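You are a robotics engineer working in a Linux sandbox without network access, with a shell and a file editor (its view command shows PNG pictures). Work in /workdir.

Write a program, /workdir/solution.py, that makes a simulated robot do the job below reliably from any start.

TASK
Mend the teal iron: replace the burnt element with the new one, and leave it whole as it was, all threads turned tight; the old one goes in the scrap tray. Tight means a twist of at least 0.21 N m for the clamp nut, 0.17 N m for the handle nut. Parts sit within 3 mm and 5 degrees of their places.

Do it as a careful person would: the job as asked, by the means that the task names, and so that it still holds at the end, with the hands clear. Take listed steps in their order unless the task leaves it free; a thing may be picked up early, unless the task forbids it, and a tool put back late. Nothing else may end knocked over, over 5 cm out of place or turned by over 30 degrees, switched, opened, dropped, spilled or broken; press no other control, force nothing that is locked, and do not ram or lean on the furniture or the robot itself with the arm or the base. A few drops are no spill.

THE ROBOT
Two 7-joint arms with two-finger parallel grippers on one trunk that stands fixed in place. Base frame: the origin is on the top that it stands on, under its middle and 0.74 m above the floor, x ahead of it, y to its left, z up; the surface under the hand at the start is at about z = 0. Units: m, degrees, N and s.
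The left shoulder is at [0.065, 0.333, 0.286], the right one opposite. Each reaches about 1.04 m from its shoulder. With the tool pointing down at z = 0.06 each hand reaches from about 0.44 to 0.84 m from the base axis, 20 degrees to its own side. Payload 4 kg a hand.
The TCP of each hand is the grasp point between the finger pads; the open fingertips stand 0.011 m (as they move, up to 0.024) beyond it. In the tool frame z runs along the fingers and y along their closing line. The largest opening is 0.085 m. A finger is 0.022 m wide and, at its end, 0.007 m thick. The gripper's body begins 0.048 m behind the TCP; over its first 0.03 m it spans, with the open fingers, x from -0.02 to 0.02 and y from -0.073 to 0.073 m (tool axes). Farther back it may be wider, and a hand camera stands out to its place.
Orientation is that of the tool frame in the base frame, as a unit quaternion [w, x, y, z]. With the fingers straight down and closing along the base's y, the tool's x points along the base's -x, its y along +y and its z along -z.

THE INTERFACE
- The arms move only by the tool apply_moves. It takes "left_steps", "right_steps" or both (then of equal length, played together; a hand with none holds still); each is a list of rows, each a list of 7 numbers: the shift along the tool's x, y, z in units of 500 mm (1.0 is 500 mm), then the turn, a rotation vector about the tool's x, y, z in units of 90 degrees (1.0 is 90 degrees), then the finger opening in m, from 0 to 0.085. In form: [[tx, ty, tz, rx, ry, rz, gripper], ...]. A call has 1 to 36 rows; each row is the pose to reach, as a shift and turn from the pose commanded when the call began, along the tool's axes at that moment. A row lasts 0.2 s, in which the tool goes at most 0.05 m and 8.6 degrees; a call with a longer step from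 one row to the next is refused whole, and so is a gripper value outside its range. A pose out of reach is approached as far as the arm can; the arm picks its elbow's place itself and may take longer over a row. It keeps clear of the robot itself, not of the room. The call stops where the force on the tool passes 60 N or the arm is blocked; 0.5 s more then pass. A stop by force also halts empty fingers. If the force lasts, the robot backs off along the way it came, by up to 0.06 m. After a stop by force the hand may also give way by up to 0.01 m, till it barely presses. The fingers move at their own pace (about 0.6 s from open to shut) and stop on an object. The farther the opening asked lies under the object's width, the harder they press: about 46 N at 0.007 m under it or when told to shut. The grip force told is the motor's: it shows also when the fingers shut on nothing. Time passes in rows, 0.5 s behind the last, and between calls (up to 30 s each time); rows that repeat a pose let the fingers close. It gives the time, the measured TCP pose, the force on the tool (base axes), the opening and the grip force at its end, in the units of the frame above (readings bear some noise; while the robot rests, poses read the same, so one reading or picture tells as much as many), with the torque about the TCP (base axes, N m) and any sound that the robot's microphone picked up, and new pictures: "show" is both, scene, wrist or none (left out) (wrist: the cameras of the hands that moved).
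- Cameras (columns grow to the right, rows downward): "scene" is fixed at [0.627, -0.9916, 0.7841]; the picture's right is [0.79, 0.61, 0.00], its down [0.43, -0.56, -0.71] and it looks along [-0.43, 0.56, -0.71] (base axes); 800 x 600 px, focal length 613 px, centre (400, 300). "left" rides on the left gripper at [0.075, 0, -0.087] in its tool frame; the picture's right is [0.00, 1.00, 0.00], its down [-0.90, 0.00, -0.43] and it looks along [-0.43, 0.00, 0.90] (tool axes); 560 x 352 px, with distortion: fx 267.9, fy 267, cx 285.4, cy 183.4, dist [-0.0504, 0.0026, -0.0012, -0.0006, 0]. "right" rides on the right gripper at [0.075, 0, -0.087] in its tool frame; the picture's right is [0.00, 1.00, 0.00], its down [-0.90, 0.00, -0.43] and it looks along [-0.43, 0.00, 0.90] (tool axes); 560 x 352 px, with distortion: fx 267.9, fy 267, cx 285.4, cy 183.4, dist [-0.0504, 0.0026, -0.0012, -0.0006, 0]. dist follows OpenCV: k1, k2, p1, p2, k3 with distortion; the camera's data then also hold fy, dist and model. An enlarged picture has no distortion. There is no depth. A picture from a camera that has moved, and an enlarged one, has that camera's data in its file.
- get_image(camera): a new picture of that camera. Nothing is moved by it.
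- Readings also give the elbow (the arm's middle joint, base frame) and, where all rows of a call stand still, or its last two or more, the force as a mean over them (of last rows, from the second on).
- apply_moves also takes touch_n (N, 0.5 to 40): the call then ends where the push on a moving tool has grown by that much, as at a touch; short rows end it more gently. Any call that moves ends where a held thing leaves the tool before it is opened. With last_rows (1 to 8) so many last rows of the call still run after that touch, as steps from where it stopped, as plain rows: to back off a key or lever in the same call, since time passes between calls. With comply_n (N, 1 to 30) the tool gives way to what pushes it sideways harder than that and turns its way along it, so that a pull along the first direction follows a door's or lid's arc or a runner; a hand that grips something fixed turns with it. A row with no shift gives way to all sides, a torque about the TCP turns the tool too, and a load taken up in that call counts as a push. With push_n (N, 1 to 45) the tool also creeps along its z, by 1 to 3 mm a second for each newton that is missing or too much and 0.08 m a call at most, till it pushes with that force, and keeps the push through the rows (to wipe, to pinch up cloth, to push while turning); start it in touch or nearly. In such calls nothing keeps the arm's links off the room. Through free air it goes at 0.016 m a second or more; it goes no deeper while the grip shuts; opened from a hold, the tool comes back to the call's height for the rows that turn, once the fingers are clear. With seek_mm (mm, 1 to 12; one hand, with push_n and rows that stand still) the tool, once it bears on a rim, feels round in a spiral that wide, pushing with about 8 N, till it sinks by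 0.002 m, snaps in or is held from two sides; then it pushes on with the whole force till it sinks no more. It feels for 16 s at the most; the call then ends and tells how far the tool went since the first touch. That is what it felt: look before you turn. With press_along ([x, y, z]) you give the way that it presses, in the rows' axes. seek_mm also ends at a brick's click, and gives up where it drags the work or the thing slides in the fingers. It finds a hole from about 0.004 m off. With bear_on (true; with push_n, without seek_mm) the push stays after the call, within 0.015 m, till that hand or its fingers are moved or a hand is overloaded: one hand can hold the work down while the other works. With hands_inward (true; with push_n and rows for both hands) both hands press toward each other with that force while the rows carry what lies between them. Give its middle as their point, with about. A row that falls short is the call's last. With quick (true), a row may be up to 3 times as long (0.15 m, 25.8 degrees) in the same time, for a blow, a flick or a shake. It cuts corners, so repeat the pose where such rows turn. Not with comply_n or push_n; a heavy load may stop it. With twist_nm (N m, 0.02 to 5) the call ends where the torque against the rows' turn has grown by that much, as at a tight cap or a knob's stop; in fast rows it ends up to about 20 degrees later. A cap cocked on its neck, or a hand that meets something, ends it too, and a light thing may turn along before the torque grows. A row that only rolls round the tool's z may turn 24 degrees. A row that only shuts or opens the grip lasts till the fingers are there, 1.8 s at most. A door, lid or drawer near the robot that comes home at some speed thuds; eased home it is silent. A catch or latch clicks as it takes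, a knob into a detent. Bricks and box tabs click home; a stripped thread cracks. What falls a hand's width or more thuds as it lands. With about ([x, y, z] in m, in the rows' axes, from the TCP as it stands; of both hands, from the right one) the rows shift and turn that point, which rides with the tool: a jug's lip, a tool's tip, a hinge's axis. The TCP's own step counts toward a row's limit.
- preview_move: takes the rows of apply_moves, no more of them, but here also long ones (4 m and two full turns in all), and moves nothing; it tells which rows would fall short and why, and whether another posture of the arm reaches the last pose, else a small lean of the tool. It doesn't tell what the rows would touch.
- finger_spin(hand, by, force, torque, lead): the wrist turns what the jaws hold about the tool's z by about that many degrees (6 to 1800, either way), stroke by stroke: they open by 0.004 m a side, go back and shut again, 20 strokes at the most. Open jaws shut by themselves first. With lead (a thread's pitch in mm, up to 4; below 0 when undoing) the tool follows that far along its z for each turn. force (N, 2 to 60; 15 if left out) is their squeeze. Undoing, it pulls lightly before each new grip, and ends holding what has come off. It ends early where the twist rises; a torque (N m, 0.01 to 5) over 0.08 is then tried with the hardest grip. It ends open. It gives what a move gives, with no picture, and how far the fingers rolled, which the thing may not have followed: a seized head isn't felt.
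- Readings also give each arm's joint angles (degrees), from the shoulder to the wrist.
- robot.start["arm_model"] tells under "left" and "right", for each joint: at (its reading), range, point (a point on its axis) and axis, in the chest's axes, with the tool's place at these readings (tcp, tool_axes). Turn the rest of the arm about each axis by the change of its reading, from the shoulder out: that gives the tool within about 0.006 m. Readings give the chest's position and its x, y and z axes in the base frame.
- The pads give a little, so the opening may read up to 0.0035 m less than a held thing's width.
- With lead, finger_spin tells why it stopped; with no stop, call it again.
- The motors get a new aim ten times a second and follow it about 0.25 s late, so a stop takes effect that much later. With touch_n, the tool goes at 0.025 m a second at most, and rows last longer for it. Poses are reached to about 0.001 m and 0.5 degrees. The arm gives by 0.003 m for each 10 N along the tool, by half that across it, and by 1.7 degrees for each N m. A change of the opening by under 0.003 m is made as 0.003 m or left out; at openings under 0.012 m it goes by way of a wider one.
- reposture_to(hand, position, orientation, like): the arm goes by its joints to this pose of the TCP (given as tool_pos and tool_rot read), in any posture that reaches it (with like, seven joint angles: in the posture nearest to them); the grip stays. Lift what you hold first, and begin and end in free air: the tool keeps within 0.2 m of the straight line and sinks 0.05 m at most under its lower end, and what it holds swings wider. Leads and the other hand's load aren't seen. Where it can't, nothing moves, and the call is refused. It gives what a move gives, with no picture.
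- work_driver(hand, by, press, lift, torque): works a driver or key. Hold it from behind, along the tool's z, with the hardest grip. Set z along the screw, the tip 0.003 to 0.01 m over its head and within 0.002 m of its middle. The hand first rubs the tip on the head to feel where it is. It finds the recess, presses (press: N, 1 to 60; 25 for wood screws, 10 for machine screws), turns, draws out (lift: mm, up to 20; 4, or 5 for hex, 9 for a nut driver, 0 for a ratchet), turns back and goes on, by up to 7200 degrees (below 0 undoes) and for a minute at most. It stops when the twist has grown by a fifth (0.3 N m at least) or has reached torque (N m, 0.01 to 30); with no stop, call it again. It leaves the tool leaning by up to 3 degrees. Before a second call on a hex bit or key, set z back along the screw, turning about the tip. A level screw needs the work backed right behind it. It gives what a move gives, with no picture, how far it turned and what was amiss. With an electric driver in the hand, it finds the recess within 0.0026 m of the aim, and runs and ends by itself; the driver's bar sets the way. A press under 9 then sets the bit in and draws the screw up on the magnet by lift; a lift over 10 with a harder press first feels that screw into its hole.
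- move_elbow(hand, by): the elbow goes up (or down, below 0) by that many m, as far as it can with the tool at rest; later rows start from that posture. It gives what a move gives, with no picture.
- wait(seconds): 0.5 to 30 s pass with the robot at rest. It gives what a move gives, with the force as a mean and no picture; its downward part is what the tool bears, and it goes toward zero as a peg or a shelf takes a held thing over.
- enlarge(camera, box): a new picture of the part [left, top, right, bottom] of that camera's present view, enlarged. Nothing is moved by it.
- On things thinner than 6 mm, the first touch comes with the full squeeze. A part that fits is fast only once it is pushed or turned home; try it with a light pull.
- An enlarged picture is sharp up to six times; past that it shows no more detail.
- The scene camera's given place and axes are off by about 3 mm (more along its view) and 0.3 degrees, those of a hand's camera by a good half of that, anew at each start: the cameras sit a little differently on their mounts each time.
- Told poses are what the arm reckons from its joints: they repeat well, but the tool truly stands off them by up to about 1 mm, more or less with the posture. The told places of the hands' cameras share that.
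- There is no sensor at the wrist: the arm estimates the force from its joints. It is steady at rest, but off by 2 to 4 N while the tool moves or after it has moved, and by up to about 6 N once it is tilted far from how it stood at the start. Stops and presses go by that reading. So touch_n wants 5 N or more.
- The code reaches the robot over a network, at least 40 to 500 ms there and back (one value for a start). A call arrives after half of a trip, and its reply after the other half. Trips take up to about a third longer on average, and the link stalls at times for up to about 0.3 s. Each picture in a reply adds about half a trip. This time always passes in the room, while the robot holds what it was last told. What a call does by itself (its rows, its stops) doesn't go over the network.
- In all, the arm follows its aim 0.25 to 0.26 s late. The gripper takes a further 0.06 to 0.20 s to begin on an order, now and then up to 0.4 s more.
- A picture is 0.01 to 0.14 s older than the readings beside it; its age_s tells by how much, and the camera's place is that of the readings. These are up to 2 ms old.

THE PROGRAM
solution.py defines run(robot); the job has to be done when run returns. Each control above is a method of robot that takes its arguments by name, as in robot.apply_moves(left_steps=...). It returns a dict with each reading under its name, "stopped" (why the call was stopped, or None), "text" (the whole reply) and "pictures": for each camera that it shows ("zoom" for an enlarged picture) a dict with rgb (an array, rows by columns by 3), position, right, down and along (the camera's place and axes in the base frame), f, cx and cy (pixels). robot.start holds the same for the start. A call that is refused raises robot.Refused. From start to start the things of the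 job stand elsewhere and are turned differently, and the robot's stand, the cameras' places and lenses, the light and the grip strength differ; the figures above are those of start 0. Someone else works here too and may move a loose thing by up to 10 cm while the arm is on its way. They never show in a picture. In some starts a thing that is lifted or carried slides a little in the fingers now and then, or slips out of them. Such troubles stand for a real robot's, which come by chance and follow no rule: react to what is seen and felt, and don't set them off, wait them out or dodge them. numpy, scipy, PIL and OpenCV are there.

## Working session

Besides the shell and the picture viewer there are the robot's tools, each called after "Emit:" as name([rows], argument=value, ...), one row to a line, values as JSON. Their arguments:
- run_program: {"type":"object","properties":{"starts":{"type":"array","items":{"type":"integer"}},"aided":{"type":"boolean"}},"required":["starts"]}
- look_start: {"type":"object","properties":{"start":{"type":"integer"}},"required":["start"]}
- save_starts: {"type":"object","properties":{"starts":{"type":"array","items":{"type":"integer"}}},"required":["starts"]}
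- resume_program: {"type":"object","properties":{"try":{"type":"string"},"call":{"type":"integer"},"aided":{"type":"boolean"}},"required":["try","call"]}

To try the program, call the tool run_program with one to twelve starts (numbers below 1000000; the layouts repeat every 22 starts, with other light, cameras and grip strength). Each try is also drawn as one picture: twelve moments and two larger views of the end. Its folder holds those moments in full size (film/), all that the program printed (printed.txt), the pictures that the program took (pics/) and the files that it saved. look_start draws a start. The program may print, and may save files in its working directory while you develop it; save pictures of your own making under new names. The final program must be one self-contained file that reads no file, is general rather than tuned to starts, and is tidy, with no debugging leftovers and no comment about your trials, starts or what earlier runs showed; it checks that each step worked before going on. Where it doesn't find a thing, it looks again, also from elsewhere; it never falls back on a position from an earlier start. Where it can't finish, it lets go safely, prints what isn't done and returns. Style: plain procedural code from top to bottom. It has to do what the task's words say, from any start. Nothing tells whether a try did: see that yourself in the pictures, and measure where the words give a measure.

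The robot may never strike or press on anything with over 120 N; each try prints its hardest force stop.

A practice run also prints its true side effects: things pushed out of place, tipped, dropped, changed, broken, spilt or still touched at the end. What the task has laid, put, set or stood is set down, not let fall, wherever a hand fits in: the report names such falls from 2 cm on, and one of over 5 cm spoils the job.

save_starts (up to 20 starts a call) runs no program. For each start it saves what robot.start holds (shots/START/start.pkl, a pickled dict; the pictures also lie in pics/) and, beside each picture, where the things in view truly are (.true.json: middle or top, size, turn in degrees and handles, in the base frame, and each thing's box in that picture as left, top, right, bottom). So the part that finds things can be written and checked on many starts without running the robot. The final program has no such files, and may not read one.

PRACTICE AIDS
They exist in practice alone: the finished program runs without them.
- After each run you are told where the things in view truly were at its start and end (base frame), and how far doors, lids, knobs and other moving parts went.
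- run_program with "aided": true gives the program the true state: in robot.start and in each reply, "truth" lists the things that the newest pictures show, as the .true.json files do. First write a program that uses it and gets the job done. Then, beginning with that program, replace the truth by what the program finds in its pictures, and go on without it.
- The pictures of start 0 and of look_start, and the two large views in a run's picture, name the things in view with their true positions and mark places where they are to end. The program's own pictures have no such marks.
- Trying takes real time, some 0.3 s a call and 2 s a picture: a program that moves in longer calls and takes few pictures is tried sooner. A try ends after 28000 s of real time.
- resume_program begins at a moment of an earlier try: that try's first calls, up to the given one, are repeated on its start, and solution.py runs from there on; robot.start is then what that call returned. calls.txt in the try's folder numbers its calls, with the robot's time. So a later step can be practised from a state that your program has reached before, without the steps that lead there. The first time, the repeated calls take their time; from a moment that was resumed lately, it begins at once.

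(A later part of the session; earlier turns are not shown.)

```bash
cd /workdir && pgrep -fa offline; tail -5 /tmp/offline.txt; wc -l src/*.py solution.py; cat build.sh; cat dev/ed.py
```

```text
11209 sh -c for s in 11 12 13; do OMP_NUM_THREADS=1 OPENBLAS_NUM_THREADS=1 nice python dev/offline.py $s 0.2 0 $(seq 0 21) | sed "s/^/seed $s: /"; done
seed 12: 17 16s spots 5s handle:r l-0 t-0(-0.22,0.17,0) new ele:r l-24 t11 MOVED plate(0.05,-0.15,3) handle:r l-0 t0
seed 12: 18 52s new ele:l l-0 t-92(0.01,-0.15,0) spots 37s handle:l l-0 t-30(0.14,-0.14,-30) MOVED new element(-0.04,-0.14,-9) new ele:r l44 t9 handle:l l-0 t30
seed 12: 19 38s spots 17s handle:l l-0 t60(0.17,-0.07,60) new ele:r l-30 t-90 MOVED plate(0.06,-0.15,-6) handle:l l-0 t-60
seed 12: 20 55s spots 33s handle:l l-0 t0(0.14,0.13,0) MOVED new element(0.21,-0.07,90) new ele:r l36 t-90 handle:l l-0 t0
seed 12: 21 13s spots 4s handle:r l-0 t0(-0.04,-0.13,0) new ele:r l12 t178 MOVED plate(0.04,0.16,13) handle:r l-0 t0
   151 src/a_kin.py
   148 src/b_model.py
   520 src/c_plan.py
   128 src/d_move.py
   492 src/e_see.py
   439 src/f_job.py
  1950 solution.py
  3828 total
#!/bin/sh
# build.sh final | log | truth
cd /workdir; cat src/[a-f]*.py > solution.py
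[ "$1" = truth ] && cat dev/truth.py >> solution.py
[ "$1" != final ] && cat dev/log.py >> solution.py
[ -n "$2" ] && cat "$2" >> solution.py
python -m py_compile solution.py
A,B,C,D,E,F=['/workdir/src/'+n for n in ('a_kin.py','b_model.py','c_plan.py','d_move.py','e_see.py','f_job.py')]
def sub(path, old, new, count=1):
    s=open(path).read(); assert old in s, (path, old[:60]); open(path,'w').write(s.replace(old,new,count))
def cut(path, start, end, new=''):
    s=open(path).read(); a=s.index(start); b=s.index(end,a) if end else len(s); open(path,'w').write(s[:a]+new+s[b:])
```

```bash
cd /workdir && cat src/a_kin.py src/b_model.py
```

```text
"""Mend the teal iron: take it apart, swap the element, and put it together again.

Lengths are in m and angles in degrees, but for joint angles (radians). A pose is a 4 x 4 matrix or, where it
is to be interpolated, the six numbers x, y, z, yaw, pitch, roll. A part's own frame has its origin in the
middle of its bottom face, x toward the iron's tip and z up.
"""
import itertools

import cv2
import numpy as np
from scipy.spatial import cKDTree
from scipy.spatial.transform import Rotation

HANDS = ('left', 'right')
OTHER = {'left': 'right', 'right': 'left'}
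WRIST = 0.3095      # from the wrist joint to the TCP
WIDE = 0.085        # the largest opening

NOW = {}            # the robot and its latest readings
ARM = {}            # for each hand: its model, what it was last told and what it holds
PLACE = {}          # where each thing is
FITTED = set()      # the parts that are on the iron
SPOT = {}           # the spot on the bench that is kept for each part
WANTED = []         # points of the bench over which a hand has to come down low
AVOID = []          # points of the bench where something unknown lies
RANDOM = np.random.default_rng(0)


class Trouble(Exception):
    """A step did not work."""


class Dropped(Trouble):
    """A part has left the fingers."""


class Stuck(Trouble):
    """A part does not come off."""


# ---------------------------------------------------------------- poses and kinematics

def matrices(poses):
    poses = np.asarray(poses, float)
    flat = poses.reshape(-1, 6)
    T = np.tile(np.eye(4), (len(flat), 1, 1))
    T[:, :3, :3] = Rotation.from_euler('ZYX', flat[:, 3:], degrees=True).as_matrix()
    T[:, :3, 3] = flat[:, :3]
    return T.reshape(poses.shape[:-1] + (4, 4))


def pose(x=0., y=0., z=0., yaw=0., pitch=0., roll=0.):
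    return matrices([x, y, z, yaw, pitch, roll])


def numbers(T, near=(0, 0, 0, 0, 0, 180)):
    """The six numbers of poses, with the angles as close as they go to those of near."""
    near = np.asarray(near, float)[..., 3:]
    angles = np.degrees(np.stack([np.arctan2(T[..., 1, 0], T[..., 0, 0]), -np.arcsin(np.clip(T[..., 2, 0], -1, 1)),
                                  np.arctan2(T[..., 2, 1], T[..., 2, 2])], -1))
    return np.concatenate([T[..., :3, 3], near + wrapped(angles - near)], -1)


def wrapped(degrees):
    return (degrees + 180) % 360 - 180


def moved(T, points):
    return points @ np.swapaxes(T[..., :3, :3], -1, -2) + T[..., None, :3, 3]


def raised(six, by):
    return six + np.multiply.outer(by, [0, 0, 1, 0, 0, 0])


def apart(A, B):
    """How far the ends of a part at A are from those of one at B."""
    ends = np.array([[0.06, 0, 0], [-0.06, 0, 0], [0, 0, 0.03]])
    return np.linalg.norm(moved(A, ends) - moved(B, ends), axis=1).max()


def hovering(six):
    """The pose above a grip from which the hand looks and comes down."""
    return raised(six, np.maximum(0.06, 0.17 - six[..., 2]))


def read_arm(start, hand):
    """The arm's joints as twists in the base frame."""
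    model = start['arm_model'][hand]
    chest, tool = np.eye(4), np.eye(4)
    chest[:3, :3], chest[:3, 3] = np.array(start['chest axes']).T, start['chest position']
    tool[:3, :3], tool[:3, 3] = np.array(model['tool_axes']).T, model['tcp']
    points = np.c_[model['point'], np.ones(7)] @ chest.T
    axes = np.array(model['axis']) @ chest[:3, :3].T
    axes /= np.linalg.norm(axes, axis=1)[:, None]
    twists = np.zeros((7, 4, 4))
    twists[:, :3, :3] = np.cross(np.eye(3), axes[:, None])
    twists[:, :3, 3] = np.cross(points[:, :3], axes)
    return dict(at=np.radians(model['at']), limits=np.radians(model['range']).T, points=points, axes=axes,
                twists=twists, tool=chest @ tool, shoulder=points[1, :3], side=1 if hand == 'right' else -1)


def forward(hand, q):
    """Tool poses, joint points and joint axes for many postures q."""
    arm = ARM[hand]
    change = (q - arm['at'])[..., None, None]
    links = np.eye(4) + np.sin(change) * arm['twists'] + (1 - np.cos(change)) * (arm['twists'] @ arm['twists'])
    for i in range(1, 7):
        links[:, i] = links[:, i - 1] @ links[:, i]
    points = np.einsum('njab,jb->nja', links[:, :, :3], arm['points'])
    axes = np.einsum('njab,jb->nja', links[:, :, :3, :3], arm['axes'])
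    return links[:, 6] @ arm['tool'], points, axes


def inverse(hand, goals, q, rounds, fixed=()):
    """The postures that reach the goals from q with the least joint motion, as the robot's do, and their misses."""
    for _ in range(rounds):
        T, points, axes = forward(hand, q)
        turn = np.cross(T[:, :3, :3], goals[:, :3, :3], axis=1).sum(2) / 2
        miss = np.c_[goals[:, :3, 3] - T[:, :3, 3], 0.3 * turn]
        J = np.concatenate([np.cross(axes, T[:, None, :3, 3] - points), 0.3 * axes], 2)
        J[:, list(fixed)] = 0
        step = (J @ np.linalg.solve(J.transpose(0, 2, 1) @ J + 1e-5 * np.eye(6), miss[..., None]))[..., 0]
        q = q + step / np.maximum(1, np.abs(step).max(1) / 0.5)[:, None]
    return q, np.linalg.norm(miss, axis=1) + np.linalg.norm(T[:, :3, :3] - goals[:, :3, :3], axis=(1, 2)) / 10


def within_limits(hand, q):
    """Whether the postures keep off the joints' ends, with the elbow well bent and not far behind the shoulder."""
    low, high = ARM[hand]['limits'] + np.radians([[3, 3, 3, 10, 3, 3, 4], [-3, -3, -3, -0.7, -3, -3, -4]])
    return ((q > low) & (q < high)).all(-1) & (q[..., 1] > -0.3)


def within_reach(hand, T, spare=0.):
    span = np.linalg.norm(T[..., :3, 3] - WRIST * T[..., :3, 2] - ARM[hand]['shoulder'], axis=-1)
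    return (span > 0.24 + spare) & (span < 0.732 - spare)


def postures(hand, goals, swings):
    """For each goal and each swing of the upper arm, the posture with the elbow above the wrist."""
    arm = ARM[hand]
    swing = np.tile(np.radians(swings), len(goals))
    goals = np.repeat(goals, len(swings), axis=0)
    away = goals[:, :3, 3] - WRIST * goals[:, :3, 2] - arm['shoulder']
    bearing = np.arctan2(away[:, 1], away[:, 0])
    q = np.zeros((len(goals), 7)) + [0, 0.5, 0, 1.6, 0, 1.0, 0]
    q[:, 0], q[:, 2] = arm['side'] * bearing + 0.7 * swing, swing
    q[:, 6] = arm['side'] * (np.arctan2(goals[:, 0, 1], -goals[:, 1, 1]) - bearing)
    q = inverse(hand, goals, q, 14, fixed=[2])[0]
    return (q + np.pi) % (2 * np.pi) - np.pi


# ---------------------------------------------------------------- the things and their shapes

def boat(rear, tip, half):
    """The outline that the soleplate, hood, element and pressure plate share."""
    t = np.linspace(0, 1, 41)
    side = half * np.where(t < 0.35, 1 - 0.14 * (1 - t / 0.35) ** 2, 1 - 0.98 * (np.abs(t - 0.35) / 0.65) ** 2.1)
    u = rear + (tip - rear) * t
    return np.r_[np.c_[u, -side], np.c_[u, side][::-1]]


def slab(rear, front, half, corner=0., v=0.):
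    """A rectangle with rounded corners."""
    a = np.radians(np.linspace(0, 90, 10) + np.arange(0, 360, 90)[:, None]).ravel()
    u = np.repeat([front - corner, rear + corner, rear + corner, front - corner], 10)
    return np.c_[u + corner * np.cos(a), v + np.repeat([1, 1, -1, -1], 10) * (half - corner) + corner * np.sin(a)]


def disc(radius, u=0., v=0.):
    return slab(u - radius, u + radius, radius, radius, v)


STUD = 0.057        # the studs stand this far before and behind the spindle
STUD_TOP = 0.132
SPINDLE_TOP = 0.072

# Each thing as upright prisms: outline, bottom, top.
NUT = [(disc(0.0125), 0, 0.014)]
ELEMENT = [(boat(-0.085, 0.0903, 0.0404), 0, 0.003), (slab(-0.0845, -0.069, 0.0178, 0.002), 0.003, 0.021)]
SOLIDS = {
    'rear nut': NUT, 'front nut': NUT, 'burnt element': ELEMENT, 'new element': ELEMENT,
    'handle': [(slab(-0.074, 0.074, 0.0145, 0.0125), 0.04, 0.058),
               (disc(0.0135, -STUD), 0, 0.04), (disc(0.0135, STUD), 0, 0.04)],
    'knob': [(disc(0.018), 0, 0.014)],
    'hood': [(boat(-0.092, 0.114, 0.0545), 0, 0.034), (slab(-0.078, 0.0753, 0.0208, 0.014), 0.034, 0.046),
             (slab(-0.106, -0.092, 0.012), 0.017, 0.022)],
    'clamp nut': [(disc(0.014), 0, 0.013)],
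    'plate': [(boat(-0.066, 0.087, 0.029), 0, 0.011)],
    'sole': [(boat(-0.0935, 0.1155, 0.056), 0.008, 0.016), (disc(0.003), 0.016, SPINDLE_TOP),
             (disc(0.003, -STUD), 0.016, STUD_TOP), (disc(0.003, STUD), 0.016, STUD_TOP)],
    'jig': [(slab(-0.125, 0.13, 0.08), 0, 0.008), (boat(-0.109, 0.115, 0.071), 0.008, 0.016)],
    'tray': [(slab(-0.1075, 0.1075, 0.0575, 0.012), 0, 0.022)],
}
TRAY_FLOOR = 0.004
LEAFLET = np.array([[-0.21, -0.0965, 0], [0.21, -0.0965, 0], [0.21, 0.06, 0.265], [-0.21, 0.06, 0.265]])

# Each part's place on the iron, in the order in which they come off.
SEAT = {'rear nut': pose(-STUD, z=0.12), 'front nut': pose(STUD, z=0.12), 'handle': pose(z=0.062),
        'knob': pose(z=0.062), 'hood': pose(z=0.016), 'clamp nut': pose(z=0.03), 'plate': pose(z=0.019),
        'burnt element': pose(z=0.016), 'new element': pose(z=0.016)}
ROUND = ('rear nut', 'front nut', 'clamp nut', 'knob')
PITCH = {'rear nut': 0.001, 'front nut': 0.001, 'clamp nut': 0.00125}
ROLL = 8            # degrees a row as a nut is turned; a faster roll swings the elbow about
TURNS = 6           # about so many turns take a nut from the start of its thread to its seat

# How each part is gripped: where along it, how high the fingertips end, its width there, and the opening.
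GRIP = {'rear nut': (0, 0.0025, 0.025, 0.038), 'front nut': (0, 0.0025, 0.025, 0.038),
        'handle': (0, 0.036, 0.029, 0.042), 'knob': (0, 0.002, 0.036, 0.048), 'hood': (0, 0.0365, 0.042, 0.054),
        'clamp nut': (0, 0.004, 0.028, 0.04), 'plate': (-0.012, 0.003, 0.058, 0.069),
        'burnt element': (-0.077, 0.0045, 0.036, 0.05), 'new element': (-0.077, 0.0045, 0.036, 0.05)}

# The bench, from the jig that is fixed to it: its front edge, and as boxes (from, to, front, back, height)
# the neighbours' work, and the wall with their leaflets.
BENCH_EDGE = -0.18
KITS = [(0.335, 0.52, 0.025, 0.065, 0.014), (0.354, 0.52, 0.042, 0.048, 0.082), (0.405, 0.52, -0.12, 0, 0.042),
        (-0.5, -0.365, -0.13, 0.1, 0.075), (-0.5, -0.348, 0.1, 0.185, 0.025), (-0.5, -0.43, 0.185, 0.28, 0.025)]
BACKDROP = [(-0.8, 1.0, 0.5, 0.5, 0.9), (0.47, 0.9, 0.26, 0.45, 0.26), (-0.8, -0.4, 0.24, 0.45, 0.26),
            (-0.8, -0.52, -0.12, 0.16, 0.14), (0.54, 0.9, -0.12, 0.2, 0.07)]


def spaced(outline, step):
    """Points at even steps round an outline, and its direction there."""
    loop = np.r_[outline, outline[:1]]
    way = np.r_[0, np.cumsum(np.linalg.norm(np.diff(loop, axis=0), axis=1) + 1e-9)]
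    count = max(8, int(way[-1] / step))
    at = (np.arange(count) + 0.5) * way[-1] / count
    before, after = (np.c_[np.interp(at + d, way, loop[:, 0]), np.interp(at + d, way, loop[:, 1])]
                     for d in (-2e-4, 2e-4))
    return (before + after) / 2, (after - before) / np.linalg.norm(after - before, axis=1)[:, None]


def filling(outline, step, inset=0.):
    """A grid of points inside an outline."""
    low, high = outline.min(0), outline.max(0)
    axes = [np.linspace(a, b, int((b - a) / step) + 3)[1:-1] for a, b in zip(low, high)]
    contour = (outline * 1000).astype(np.float32)
    return np.array([p for p in itertools.product(*axes)
                     if cv2.pointPolygonTest(contour, (p[0] * 1000, p[1] * 1000), True) >= inset * 1000]).reshape(-1, 2)


def at_height(points, z):
    return np.c_[points, np.full(len(points), z)]


def skin(solids, step=0.008):
    """Points on the walls and tops of prisms."""
    points = []
    for outline, bottom, top in solids:
        rim = spaced(outline, step)[0]
        points += [at_height(rim, z) for z in np.linspace(top, bottom, int((top - bottom) / step) + 2)]
        points.append(at_height(filling(outline, step), top))
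    return np.concatenate(points)


SKIN = {name: skin(solids) for name, solids in SOLIDS.items()}
SKIN['tray'] = np.concatenate([at_height(spaced(SOLIDS['tray'][0][0], 0.006)[0], z) for z in (0.008, 0.015, 0.022)])
SKIN['leaflet'] = np.linspace(np.linspace(*LEAFLET[:2], 29), np.linspace(*LEAFLET[:1:-1], 29), 21).reshape(-1, 3)
SKIN['kits'] = skin([(slab(a, b, (d - c) / 2, v=(c + d) / 2), 0, h) for a, b, c, d, h in KITS], 0.014)
SKIN['backdrop'] = skin([(slab(a, b, (d - c) / 2, v=(c + d) / 2), 0, h) for a, b, c, d, h in BACKDROP], 0.055)
MARGIN = {'sole': 0.001, 'jig': 0.001, 'leaflet': 0.012, 'kits': 0.008, 'backdrop': 0.035}
TRUNK = skin([(disc(0.052), 0, 0.06), (slab(-0.1, 0.095, 0.03), 0.06, 0.11),
              (slab(-0.07, 0.025, 0.02), 0.11, 0.9)], 0.02)


def finger_end(opening):
    """How far the fingertips stand beyond the TCP."""
    return np.sqrt(0.05715 ** 2 - (opening / 2 - 0.0049) ** 2) - 0.0325


def hand_boxes(opening):
    """The hand as boxes in the tool frame: the fingers first, then the body and the camera."""
    y, end, knuckle = opening / 2, finger_end(opening), 0.063 + 0.13 * opening
    finger = np.array([[[-0.011, y, end - 0.02], [0.011, y + 0.0075, end]],
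                       [[-0.011, y, end - 0.04], [0.011, y + 0.02, end - 0.02]],
                       [[-0.019, y - 0.005, -0.048], [0.019, y + 0.032, end - 0.04]]])
    body = [[[-0.02, -knuckle, -0.095], [0.02, knuckle, -0.048]], [[-0.037, -0.03, -0.14], [0.037, 0.03, -0.097]],
            [[-0.054, -0.017, -0.116], [-0.033, 0.017, -0.08]], [[0.063, -0.017, -0.111], [0.096, 0.017, -0.079]],
            [[0.03, -0.012, -0.125], [0.07, 0.012, -0.1]], [[0.03, -0.047, -0.16], [0.075, 0.047, -0.137]]]
    return np.sort(np.r_[finger, finger * [1, -1, 1], body], axis=1)


def corners(boxes):
    return np.array([list(itertools.product(*box.T)) for box in boxes])


def gripping(name, spin, lean, tilt=0):
    """The tool's pose in a part's frame: the hand leans about the jaws' line, which is level but for the tilt."""
    along, tip, width, _ = GRIP[name]
    if 'element' in name and spin % 180:
        tip += 0.004
    sine = np.sin(np.radians(lean))
    return (pose(along, 0, tip + 0.011 * abs(sine) + abs(tilt) * width / 115, spin)
            @ pose(0.007 * sine, pitch=-lean, roll=180 + tilt) @ pose(z=-finger_end(width)))


def pinching(along, spin, lean):
    """The tool's pose in the handle's frame as it pinches a leg from the side, to stand the handle up again."""
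    return pose(along, 0, 0.017, spin, -lean, 180) @ pose(z=0.007 - finger_end(0.027))
```

```bash
cd /workdir && cat src/c_plan.py
```

```text
# ---------------------------------------------------------------- planning

def joints(hand):
    return np.radians(NOW[hand + '_joint angles'])


def arm_balls(hand, q):
    """The arm from the upper arm to the gripper as balls: their middles for many postures, and their radii."""
    T, points, _ = forward(hand, q)
    shoulder, elbow, wrist = points[:, 1], points[:, 3], points[:, 5]
    middles = np.r_[np.linspace(shoulder, elbow, 9)[3:], np.linspace(elbow, wrist, 8)[1:],
                    np.linspace(wrist, T[:, :3, 3] - 0.135 * T[:, :3, 2], 6)[1:]]
    return middles.transpose(1, 0, 2), np.r_[[0.049] * 5, 0.068, [0.043] * 6, 0.056, [0.04] * 5]


def column(hand):
    return np.linspace(ARM[hand]['points'][0, :3] * [1, 1, 0], ARM[hand]['shoulder'], 15)


def obstacles(hand, but=(), other=None):
    """What a hand has to keep off, as points with a radius each; other: the other arm's posture and opening."""
    far = OTHER[hand]
    q, opening = other or (ARM[far]['rest'], WIDE)
    middles, radii = arm_balls(far, q[None])
    boxes = hand_boxes(opening)
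    gripper = np.r_[corners(boxes).reshape(-1, 3), boxes.mean(1)]
    groups = [(middles[0], radii + np.r_[[0.02] * 15, 0.017, 0.012, 0.006]),
              (moved(forward(far, q[None])[0][0], gripper), 0.01),
              (column(far), 0.064), (column(hand), 0.064), (TRUNK, 0.015)]
    for name, T in PLACE.items():
        if name not in but:
            margin = MARGIN.get(name, 0.001 if name in FITTED else 0.006)
            groups.append((moved(T, SKIN[name]), max(margin * NOW['care'], 0.001)))
    return (np.concatenate([points for points, _ in groups]).astype(np.float32),
            np.concatenate([np.broadcast_to(radius, len(points)) for points, radius in groups]).astype(np.float32))


def boxes_clear(T, boxes, cloud):
    """For each pose T, whether the boxes that ride on it keep off the bench top and the obstacles."""
    low, high = boxes[:, 0], boxes[:, 1]
    middle, half = (low.min(0) + high.max(0)) / 2, (high.max(0) - low.min(0)) / 2
    points, radii = cloud
    clear = T[:, 2, 3] + np.minimum(T[:, None, 2, :3] * low, T[:, None, 2, :3] * high).sum(2).min(1) > 0.001
    centres = moved(T, middle[None])[:, 0].astype(np.float32)
    reach = np.linalg.norm(half) + radii
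    near = (points ** 2).sum(1) - 2 * centres @ points.T + (centres ** 2).sum(1)[:, None] < reach ** 2
    for k in np.flatnonzero(clear):
        local, radius = (points[near[k]] - T[k, :3, 3]) @ T[k, :3, :3], radii[near[k]]
        close = (np.abs(local - middle) < half + radius[:, None]).all(1)
        outside = np.maximum(np.maximum(low - local[close, None], local[close, None] - high), 0)
        clear[k] = ((outside ** 2).sum(2).min(1) > radius[close] ** 2).all()
    return clear


def arm_clear(hand, q, cloud, spare=0.):
    middles, sizes = arm_balls(hand, q)
    sizes = sizes + spare * (np.arange(len(sizes)) < 14)
    points, radii = cloud
    high = points[:, 2] + radii > (middles[..., 2] - sizes).min()
    gaps = np.linalg.norm(middles[:, :, None].astype(np.float32) - points[high], axis=-1) - radii[high]
    return (gaps > sizes[:, None]).all() and (middles[..., 2] > sizes).all()


def divided(paths, step=0.02, turn=12):
    """Paths of key poses, all cut into the same short steps."""
    pieces = [paths[:, :1]]
    for a, b in zip(paths.transpose(1, 0, 2), paths.transpose(1, 0, 2)[1:]):
        count = max(np.linalg.norm((b - a)[:, :3], axis=1).max() / step, np.abs(b - a)[:, 3:].sum(1).max() / turn)
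        pieces.append(np.linspace(a, b, int(count) + 2, axis=1)[:, 1:])
    return np.concatenate(pieces, 1)


def first_clear(hand, paths, opening, cloud, start=None, also=None):
    """The number of the first path that the arm can follow without touching, and its first and last posture."""
    paths = np.asarray(paths, float)
    if not len(paths):
        return None
    boxes, backward = hand_boxes(opening), NOW['backward'] and start is None
    swings = np.array([0, -25, 25, -50, 50]) + 25 * NOW['jitter'] if start is None else [0]
    hopeful = np.flatnonzero(within_reach(hand, matrices(paths)).all(1))[:600]
    for batch in np.array_split(hopeful, [8, 40, 120, 240, 360, 480]):
        if not len(batch):
            break
        T = matrices(divided(paths[batch])[:, ::-1 if backward else 1])
        q = postures(hand, T[:, 0], swings) if start is None else np.tile(start, (len(T), 1))
        sound, track = np.ones(len(q), bool), []
        for goals in np.repeat(T, len(swings), axis=0).transpose(1, 0, 2, 3):
            q, miss = inverse(hand, goals, q, 2)
            sound &= (miss < 0.004) & within_limits(hand, q)
            track.append(q)
        tracks = np.stack(track, 1).reshape(len(T), len(swings), -1, 7)
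        for number, poses, ways, fine in zip(batch, T, tracks, sound.reshape(len(T), -1)):
            if fine.any() and (also is None or also(number)) and boxes_clear(poses, boxes, cloud).all():
                for way in sorted(ways[fine], key=lambda way: np.abs(way[:, 2]).max()):
                    ends = way[[-1, 0] if backward else [0, -1]]
                    if arm_clear(hand, way[::2], cloud) and (start is not None or arm_clear(hand, ends, cloud, 0.012)):
                        return (number, *ends)
    return None


def joint_line_clear(hand, a, b, cloud):
    """Whether the arm can go straight in its joints from a to b."""
    q = np.linspace(a, b, int(np.abs(b - a).max() / 0.06) + 4)[1:-1]
    T, points, _ = forward(hand, q)
    upper_arm = np.linspace(points[:, 1], points[:, 3], 6, axis=1)
    T[:, 2, 3] -= 0.015 * np.sin(np.linspace(0, np.pi, len(T))) ** 2
    unfolded = np.linalg.norm(upper_arm - moved(T, np.array([[0, 0, -0.05]])), axis=2).min() > 0.13
    return unfolded and arm_clear(hand, q[::2], cloud) and boxes_clear(T, hand_boxes(ARM[hand]['opening']), cloud).all()


def eased(hand, cloud):
    """The obstacles with no wider margins than the arm has from them now."""
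    points, radii = cloud
    middles, sizes = arm_balls(hand, joints(hand)[None])
    low, high = hand_boxes(ARM[hand]['opening']).transpose(1, 0, 2)
    local = moved(np.linalg.inv(forward(hand, joints(hand)[None])[0][0]), points)[:, None]
    gaps = np.c_[np.linalg.norm(points[:, None] - middles, axis=2) - sizes,
                 np.linalg.norm(np.maximum(np.maximum(low - local, local - high), 0), axis=2)].min(1)
    return points[gaps > 0.003], np.minimum(radii, gaps - 0.003)[gaps > 0.003].astype(np.float32)


def plan_travel(hand, goal, cloud):
    """Postures that lead through free air to the goal: two trees of them are grown till they meet."""
    start = joints(hand)
    if joint_line_clear(hand, start, goal, cloud):
        return [goal]
    trees = [[[start]], [[goal]]]
    for count in range(1500):
        mine, theirs = trees[count % 2], trees[1 - count % 2]
        branch = mine[RANDOM.integers(len(mine))]
        upward = RANDOM.normal([0, -0.5, 0, -0.2, 0, 0, 0], [0.6, 0.3, 0.6, 0.4, 0.7, 0.5, 0.9])
        q = branch[-1] + RANDOM.uniform(0.1, 0.5) * upward
        if within_limits(hand, q) and joint_line_clear(hand, branch[-1], q, cloud):
            mine.append(branch + [q])
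            nearest = min(theirs, key=lambda way: np.abs(way[-1] - q).sum())
            if joint_line_clear(hand, q, nearest[-1], cloud):
                way = (mine[-1] + nearest[::-1])[::1 if count % 2 == 0 else -1]
                for k in range(len(way) - 2, 0, -1):
                    if joint_line_clear(hand, way[k - 1], way[k + 1], cloud):
                        del way[k]
                return way[1:]
    raise Trouble('no free way for the %s arm' % hand)


def rest_posture(hand):
    """A posture with the hand high up, away from the iron, the wall and the other arm's way to the iron."""
    bearings = np.radians(np.arange(-80, 50, 10))
    q = np.zeros((len(bearings), 7)) + np.radians([0, 0, 0, 55, 0, 100, 0])
    q[:, 0] = ARM[hand]['side'] * bearings
    tools = forward(hand, q)[0][:, :3, 3]
    local = moved(np.linalg.inv(PLACE['jig']), tools)
    way = np.linspace(ARM[OTHER[hand]]['shoulder'], PLACE['jig'][:3, 3] + [0.15, 0, 0], 20)
    room = np.minimum(np.hypot(0.8 * local[:, 0], local[:, 1]), 1.6 * cKDTree(way[:, :2]).query(tools[:, :2])[0])
    return q[np.argmax(np.minimum(room, 0.6) - 5 * np.maximum(local[:, 1] - 0.22, 0))]


def doubt(scale, count=None):
    """Costs by chance that grow as a step keeps going wrong, so that it is tried in other ways."""
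    return RANDOM.uniform(0, scale * max(NOW['troubles'] - 1, 0), count)


def by_reach(point):
    """The hands, with the one first that reaches a point best."""
    return sorted(HANDS, key=lambda hand: abs(np.linalg.norm((point - ARM[hand]['shoulder'])[:2]) - 0.47) + doubt(0.15))


def grips(name, by_studs=False):
    """The ways to grip a part, and what each costs; no finger fits between an element's block and the stud."""
    if name == 'handle' and not upright(PLACE[name]):
        leans = np.array([60, 66, 73, 90, 105, 120, 135, 150]) + 6 * abs(NOW['jitter'])
        ways = list(itertools.product((STUD, -STUD), (90, 270), np.r_[leans, -leans]))
        return np.array([pinching(*way) for way in ways]), doubt(1, len(ways))
    if name in ROUND:
        ways = itertools.product(np.arange(0, 360, 30) + 30 * NOW['jitter'], (0, 6, -6, 14, -14, 24, -24), [0])
    elif 'element' in name:
        leans = np.array([12, 18, 24, 30, 37, 44, 52, 0, -13, -26]) + 6 * NOW['jitter']
        ways = [(spin, way * lean, 0) for spin, way in ((0, 1), (180, -1)) for lean in leans]
        ways += [] if by_studs else itertools.product((90, 270), (0, 14, -14, 28, -28, 42), [0])
    else:
        tilt = 1.5 if name == 'handle' else 3
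        leans = np.array([0, 5, -5, 12, -12, 20, -20, 30, -30]) + 6 * NOW['jitter']
        ways = itertools.product((0, 180), leans, (0, tilt, -tilt))
    ways = list(ways)
    costs = [abs(lean) / 8 + 0.3 * (lean < 0) + 2.5 * (tilt != 0) + 5 * ('element' in name and spin % 180 != 0)
             for spin, lean, tilt in ways]
    return np.array([gripping(name, *way) for way in ways]), costs + doubt(1, len(ways))


def persistently(plan, *args):
    """What a planner gives; where it finds nothing, it tries the grips and postures in between, and closer margins."""
    for jitter, backward, care in ((0, False, 1), (0, True, 1), (0.5, False, 1),
                                   (-0.25, True, 0.6), (0.25, False, 0.35)):
        NOW.update(jitter=jitter, backward=backward, care=care)
        route = plan(*args)
        if route:
            break
    NOW.update(jitter=0, backward=False, care=1)
    return route


def seat(name):
    """Where a part comes to rest on the iron: a nut does so on top of its thread."""
    return PLACE['sole'] @ SEAT[name] @ pose(z=TURNS * PITCH.get(name, 0))


def upright(T):
    return T[2, 2] > 0.85


def over_iron(name, T):
    return np.linalg.norm((T - seat(name))[:2, 3]) < 0.008 and T[2, 3] > 0.01 and upright(T)


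def at_home(name):
    """Whether a part is on the iron and all the way down."""
    if name in ROUND:
        return name in FITTED and PLACE[name][2, 3] < seat(name)[2, 3] + 0.006
    return name in FITTED and apart(PLACE[name], seat(name)) < 0.005


def in_tray(name, T):
    return (np.abs(moved(np.linalg.inv(PLACE['tray']) @ T, SKIN[name])).max(0) < [0.104, 0.054, 0.03]).all()


def can_grip(hand, name, T, cloud):
    """Whether the hand can come down to each of the poses T, with its fingers open for that part."""
    fine = within_reach(hand, T) & within_reach(hand, matrices(hovering(numbers(T))))
    for height in (0, 0.03, 0.06):
        fine[fine] = boxes_clear(pose(z=height) @ T[fine], hand_boxes(GRIP[name][3]), cloud)
    return fine


def plan_carry(hand, name, goals, helper=None, hold=None):
    """A clear route that takes a part up, across and down to one of the goals; given a hold, from where it is held.

    The route's key poses are: above the part, at it, lifted, half way, over the goal, at it, and above it."""
    cloud, told = obstacles(hand, [name]), ARM[hand]['told']
    if hold is None:
        start = PLACE[name]
        holds, costs = grips(name, name in FITTED or over_iron(name, goals[0]))
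        fine = can_grip(hand, name, start @ holds, obstacles(hand, [name], helper))
        holds, costs = holds[fine], costs[fine] + np.abs(wrapped(numbers(start @ holds[fine])[:, 3] - told[3])) / 150
        if name == 'knob' and name in FITTED:
            # A stretched arm has little strength left to pull with, so its wrist should lean toward the shoulder.
            wrists = (start @ holds @ pose(z=-WRIST))[:, :2, 3]
            costs += 45 * np.maximum(np.linalg.norm(wrists - ARM[hand]['shoulder'][:2], axis=1) - 0.52, 0)
    else:
        start, holds, costs = matrices(told) @ np.linalg.inv(hold), hold[None], np.zeros(1)
    if name in PITCH or name == 'knob' and not over_iron(name, goals[0]):
        yaws = numbers(start)[3] + np.array([0, 45, -45, 90, -90, 150, -150])
        goals = [pose(*goal[:3, 3], yaw) for goal in goals for yaw in yaws]
    goals = np.array(goals)
    fine = can_grip(hand, name, (goals @ holds[:, None]).reshape(-1, 4, 4), cloud)
    grip_of, goal_of = np.nonzero(fine.reshape(-1, len(goals)))
    if not len(grip_of):
        return None
    top = SPINDLE_TOP if name in ('knob', 'clamp nut') else STUD_TOP
    lowest = np.array([max(top + 0.014 if over_iron(name, T) else T[2, 3] + 0.035 for T in (start, goal))
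                       for goal in goals])
    pair, long_way, extra, bulge = np.array(list(itertools.product(
        range(len(grip_of)), (0, 1), (0.012, 0, 0.06, 0.12), (0, 0.04, -0.04, 0.1, -0.1)))).T
    grip_of, goal_of = grip_of[pair.astype(int)], goal_of[pair.astype(int)]
    a = numbers(start @ holds[grip_of], told)
    b = numbers(goals[goal_of] @ holds[grip_of], a)
    b[:, 3] -= long_way * np.copysign(360, b[:, 3] - a[:, 3])
    lifted = raised(a, lowest[goal_of] + extra - start[2, 3])
    over = raised(b, lowest[goal_of] + extra - goals[goal_of, 2, 3])
    aside = (b - a)[:, [1, 0]] * [-1, 1]
    half_way = (lifted + over) / 2
    half_way[:, :2] += bulge[:, None] * aside / (np.linalg.norm(aside, axis=1)[:, None] + 1e-6)
    paths = np.stack([hovering(a), a, lifted, half_way, over, b, hovering(b)], 1)
    turn = np.abs(b[:, 3] - a[:, 3])
    costs = costs[grip_of] + turn / 70 + 30 * np.abs(extra - 0.012) + 15 * np.abs(bulge)
    order = [k for k in np.argsort(costs) if turn[k] < 275]
    body = np.array([[[*outline.min(0), bottom], [*outline.max(0), top]] for outline, bottom, top in SOLIDS[name]])

    def part_clear(number):
        T = matrices(divided(paths[order[number], None, 2:5])[0]) @ np.linalg.inv(holds[grip_of[order[number]]])
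        on_bench = moved(np.linalg.inv(PLACE['jig']), T[:, :3, 3])[:, 1].min() > BENCH_EDGE
        return on_bench and boxes_clear(T, body + [[-0.004], [0.004]], cloud).all()

    if hold is None:
        found = first_clear(hand, paths[order], GRIP[name][3], cloud, also=part_clear)
    else:
        found = first_clear(hand, paths[order, 1:], GRIP[name][3], cloud, joints(hand), part_clear)
    if not found:
        return None
    k = order[found[0]]
    return dict(hand=hand, posture=found[1], last=found[2], keys=paths[k], hold=holds[grip_of[k]],
                goal=goals[goal_of[k]], cost=costs[k])


def plan_move(name, goals):
    """The better hand's route that brings a part to one of the goals."""
    routes = []
    for handicap, hand in enumerate(by_reach(PLACE['sole'][:3, 3])):
        if not routes or routes[0]['cost'] > 2:
            route = plan_carry(hand, name, goals)
            if route:
                routes.append(dict(route, cost=route['cost'] + handicap))
    return min(routes, key=lambda route: route['cost'], default=None)


def lying(name, roll):
    """The pose of a part that rests on the bench, rolled over that far."""
    return pose(z=-moved(pose(roll=roll), SKIN[name])[:, 2].min(), roll=roll)


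def free_spots(name, yaw_step=30, roll=0):
    """Free places on the bench for a part, and what each costs."""
    taken = [moved(T, SKIN[other]) for other, T in [*PLACE.items(), *SPOT.items()] if other != name and T[2, 3] < 0.04]
    taken += [moved(PLACE['tray'], at_height(filling(SOLIDS['tray'][0][0], 0.015), 0)), TRUNK, *AVOID]
    taken += [at_height(filling(disc(0.056, *column(hand)[0, :2]), 0.015), 0) for hand in HANDS]
    taken.append(moved(PLACE['leaflet'], at_height(filling(slab(-0.21, 0.21, 0.2, v=0.11), 0.02), 0)))
    tree = cKDTree(np.concatenate(taken)[:, :2])
    along, _, _, opening = GRIP[name]
    fingers = disc(opening / 2 + 0.004)[::4] if name in ROUND else slab(along - 0.011, along + 0.011, opening / 2)[::10]
    room = at_height(np.concatenate([spaced(outline, 0.015)[0] for outline, _, _ in SOLIDS[name]] + [fingers]), 0)
    if roll:
        room = moved(lying(name, roll), SKIN[name][::8])
    grid = np.array(list(itertools.product(np.arange(-0.34, 0.34, 0.01), np.arange(BENCH_EDGE + 0.03, 0.36, 0.01), [0],
                                           range(0, 1 if name in ROUND else 360, yaw_step), [0], [0])))
    grid = grid[tree.query((PLACE['jig'] @ matrices(grid))[:, :2, 3])[0] > 0.02]
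    spots = PLACE['jig'] @ matrices(grid)
    gap = tree.query(moved(spots, room)[..., :2], distance_upper_bound=0.04)[0].min(1)
    edge = moved(matrices(grid), room)[..., 1].min(1) - BENCH_EDGE
    posts = cKDTree([[0, 0]] + [column(hand)[0, :2] for hand in HANDS]).query(spots[:, :2, 3])[0]
    in_line = np.abs(grid[:, 1]) < 0.06
    cost = (np.hypot(grid[:, 0], grid[:, 1]) - 4 * np.minimum(gap, 0.03) - 2 * np.minimum(edge, 0.06)
            - 3 * np.minimum(posts, 0.13) + 0.06 * in_line + np.abs(wrapped(grid[:, 3])) / 1500)
    if WANTED and 'element' not in name:
        cost += 0.3 * (cKDTree(WANTED).query(moved(spots, room)[..., :2], distance_upper_bound=0.02)[0].min(1) < 0.015)
    kept = np.zeros(len(spots), bool)
    if name in SPOT:
        kept = (np.abs(spots - SPOT[name]) * [0.05 * (name not in ROUND), 0, 0, 1]).max((1, 2)) < 0.005
    free = (gap > np.where(kept, 0.004, 0.009)) & (edge > -0.022)
    spots, cost = spots[free] @ lying(name, roll), (cost - kept)[free]
    hood = (SPOT if 'hood' in FITTED else PLACE).get('hood')
    if name == 'plate' and hood is not None:
        spots, cost = np.r_[spots, [hood @ pose(-0.008, z=SOLIDS['hood'][1][2])]], np.r_[cost, -0.2]
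    return spots, cost


def plan_parking(name, hands=None, helper=None):
    """A route to a free spot for a part: to the one kept for it, if that is still free."""
    spots, cost = free_spots(name)
    for hand in hands or by_reach(PLACE[name][:3, 3]):
        holds, costs = grips(name)
        fine = can_grip(hand, name, PLACE[name] @ holds, obstacles(hand, [name], helper))
        T = spots[:, None] @ holds[fine]
        reached = within_reach(hand, T, 0.004) & within_reach(hand, pose(z=0.14) @ T, 0.004)
        total = cost + np.where(reached, costs[fine] / 10, np.inf).min(1, initial=np.inf)
        routes = []
        for _ in range(40):
            if total.min(initial=np.inf) + 0.1 >= min((route['cost'] for route in routes), default=np.inf):
                break
            k = np.argmin(total)
            route = plan_carry(hand, name, [spots[k]], helper)
            if route:
                routes.append(dict(route, cost=cost[k] + route['cost'] / 10))
            else:
                total += 0.06 * (np.linalg.norm((spots - spots[k])[:, :2, 3], axis=1) < 0.06)
            total[np.abs((spots - spots[k]) * [0.04, 0.04, 0, 1]).max((1, 2)) < 0.025] = np.inf
        if routes:
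            return min(routes, key=lambda route: route['cost'])
    return None


def without(names, plan, *args):
    """What a planner gives once those parts are off the iron."""
    away = {name: PLACE.pop(name) for name in names if name in FITTED}
    route = plan(*args)
    PLACE.update(away)
    return route


def plan_staging(name, goals):
    """A route to a spot from which a hand can bring a part to one of the goals, once the iron is open for it.

    A part that has fallen over is laid on its side there."""
    spots, cost = free_spots(name, 20, 0 if upright(PLACE[name]) else np.copysign(90, PLACE[name][2, 1]))
    now, above = PLACE[name], list(SEAT)[:list(SEAT).index(name)]
    first, second = grips(name, name in FITTED)[0], grips(name, over_iron(name, goals[0]))[0]
    clouds = {hand: obstacles(hand, [name]) for hand in HANDS}
    legs = [{hand: first[can_grip(hand, name, now @ first, clouds[hand])] for hand in HANDS},
            {hand: second[np.any([can_grip(hand, name, goal @ second, without(above, obstacles, hand, [name]))
                                  for goal in goals], 0)] for hand in HANDS}]
    for leg in legs:
        cost[~np.any([within_reach(hand, spots[:, None] @ leg[hand], 0.005).any(1) for hand in HANDS], 0)] = np.inf
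    left, tries = [k for k in np.argsort(cost) if cost[k] < np.inf], 0
    while left and tries < 30:
        spot = spots[left[0]]
        left = [k for k in left if np.abs(spots[k] - spot).max() > 0.015]
        if all(any(can_grip(hand, name, spot @ leg[hand], clouds[hand]).any() for hand in HANDS) for leg in legs):
            tries += 1
            PLACE[name] = spot
            onward = without(above, plan_move, name, goals)
            PLACE[name] = now
            route = onward and plan_move(name, [spot])
            if route:
                return route
    return None


def righting_goals(name):
    """Some spots where a hand that leans far has the room to stand a part up again."""
    spots, cost = free_spots(name)
    holds, clouds, goals = grips(name)[0], {hand: obstacles(hand, [name]) for hand in HANDS}, []
    for spot in spots[np.argsort(cost)[::5]]:
        if len(goals) < 30 and all(apart(spot, goal) > 0.04 for goal in goals):
            goals += [spot] * any(can_grip(hand, name, spot @ holds, clouds[hand]).any() for hand in HANDS)
    return goals


def tray_goals():
    return [PLACE['tray'] @ pose(z=TRAY_FLOOR, yaw=yaw) @ pose(-0.002) for yaw in (0, 180)]


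def keep_free(name, route):
    """Note where the hand is low over the bench on a part's route."""
    boxes = hand_boxes(GRIP[name][3])
    hand = moved(matrices(route['keys'][[1, 5]]), np.r_[corners(boxes).reshape(-1, 3), boxes.mean(1)]).reshape(-1, 3)
    WANTED.extend(hand[hand[:, 2] < 0.07, :2])


def keep_spots():
    """Share out the bench before anything is laid on it: room for the elements' ways, then the largest part first.

    Tell whether each part has a spot and the new element still has a way to the iron."""
    order, home = list(SEAT), [seat('new element')]
    SPOT.clear()
    WANTED.clear()
    for name, goals in (('burnt element', tray_goals()), ('new element', home)):
        route = without(order[:order.index(name)], plan_move, name, goals)
        if route:
            keep_free(name, route)
    for name in ('hood', 'plate', 'handle', 'knob', 'clamp nut', 'front nut', 'rear nut'):
        route = without(order[:order.index(name)], persistently, plan_parking, name)
        if not route:
            return False
        SPOT[name] = route['goal']
    now = dict(PLACE)
    PLACE.update(SPOT)
    route = without(['burnt element'], plan_move, 'new element', home)
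    PLACE.update(now)
    return bool(route)


def round_nut(name, spins, lean):
    """The tool's poses as it grips a nut from those sides."""
    turns = np.outer(spins, [0, 0, 0, 1, 0, 0])
    return numbers(pose(*PLACE[name][:3, 3]) @ matrices(turns) @ gripping(name, 0, lean), turns + [0, 0, 0, 0, 0, 180])


def plan_strokes(name, way):
    """The longest clear stroke for turning a nut that way (1 undoes)."""
    opening, best = GRIP[name][3], None
    for handicap, hand in enumerate(by_reach(PLACE[name][:3, 3])):
        cloud, options = obstacles(hand, [name]), []
        for lean in (0, 4, -4, 9, -9, 15, -15, 24, -24):
            spins = numbers(PLACE['sole'])[3] + way * np.arange(0, 360, 10) + 10 * NOW['jitter']
            T = matrices(round_nut(name, spins, lean))
            free = within_reach(hand, T) & boxes_clear(T, hand_boxes(opening), cloud)
            for first, count in itertools.product(range(36), (14, 12, 10, 8, 6, 4)):
                cost = 0.3 * handicap + 10 / count + abs(lean) / 30 + 0.2 * (lean != 0) + doubt(0.3)
                if free[(first + np.arange(count + 1)) % 36].all() and (not best or cost < best['cost']):
                    swept = spins[first] + way * np.linspace(0, 10 * count, 13)
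                    options.append(dict(hand=hand, cost=cost, lean=lean, spins=swept))
        options.sort(key=lambda option: option['cost'])
        paths = [round_nut(name, option['spins'], option['lean']) for option in options]
        found = first_clear(hand, [[hovering(path[0]), *path] for path in paths], opening, cloud)
        if found:
            best = dict(options[found[0]], posture=found[1], keys=[hovering(paths[found[0]][0])])
    return best


def plan_knob():
    """A way for one hand to press on the hood, and a route for the other to take the knob meanwhile."""
    deck, plinth = SOLIDS['hood'][0][2], SOLIDS['hood'][1][2]
    for hand in sorted(HANDS, key=lambda hand: np.linalg.norm(ARM[hand]['shoulder'] - PLACE['knob'][:3, 3])):
        helper, alone = OTHER[hand], plan_parking('knob', [hand])
        if not alone:
            continue
        points, radii = obstacles(helper)
        pulling = inverse(hand, matrices([alone['keys'][1]]), alone['posture'][None], 10)[0]
        middles, sizes = arm_balls(hand, np.r_[[alone['posture']], pulling])
        cloud = np.r_[points, middles[0], middles[1]].astype(np.float32), np.r_[radii, sizes, sizes]
        for spots, opening in (([(0.038, 0, plinth), (-0.038, 0, plinth)], 0.024),
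                               ([(u, v, plinth) for u in (0.034, -0.034) for v in (0.013, -0.013)], 0),
                               ([(u, v, deck) for u in (0.022, -0.022) for v in (0.034, -0.034)], 0)):
            options = []
            for lean, (u, v, z), yaw in itertools.product((-45, 55, 45, 62, -36), spots, range(0, 360, 10)):
                if opening == 0 or yaw % 180 == 0:
                    tip = PLACE['hood'] @ pose(u, v, z + 0.004, yaw, -lean, 180)
                    touch = tip @ pose(0.011 * np.sign(lean), 0, -finger_end(opening))
                    options.append([numbers(touch @ pose(z=-0.09)), numbers(touch)])
            for _ in range(4):
                found = first_clear(helper, options, opening, cloud)
                if not found:
                    break
                keys, options = options[found[0]], options[found[0] + 1:]
                pressing = inverse(helper, matrices([keys[1]]), found[1][None], 10)[0][0]
                route = plan_parking('knob', [hand], (pressing, opening))
                if route and arm_clear(hand, route['posture'][None], obstacles(hand, other=(pressing, opening))):
                    return dict(route, helper=dict(hand=helper, keys=keys, opening=opening, posture=found[1]))
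    return None


def plan_view(hand, point, distance, turn=0):
    """A pose and a posture from which a hand's camera looks down at a point."""
    options = []
    for yaw, slant in itertools.product(range(0, 360, 30), (15, 0, 30, 42)):
        camera = pose(*point, yaw, slant, 180) @ pose(z=-distance)
        six = numbers(camera @ pose(pitch=25.5) @ pose(-0.075, 0, 0.087))
        options.append((abs(slant - 12) / 20 + abs(wrapped(yaw - ARM[hand]['told'][3] - turn)) / 120, [six]))
    options = [keys for _, keys in sorted(options, key=lambda option: option[0])]
    points, radii = obstacles(hand)
    found = first_clear(hand, options, WIDE, (points, radii + 0.015))
    return found and dict(hand=hand, keys=options[found[0]], posture=found[1])
```

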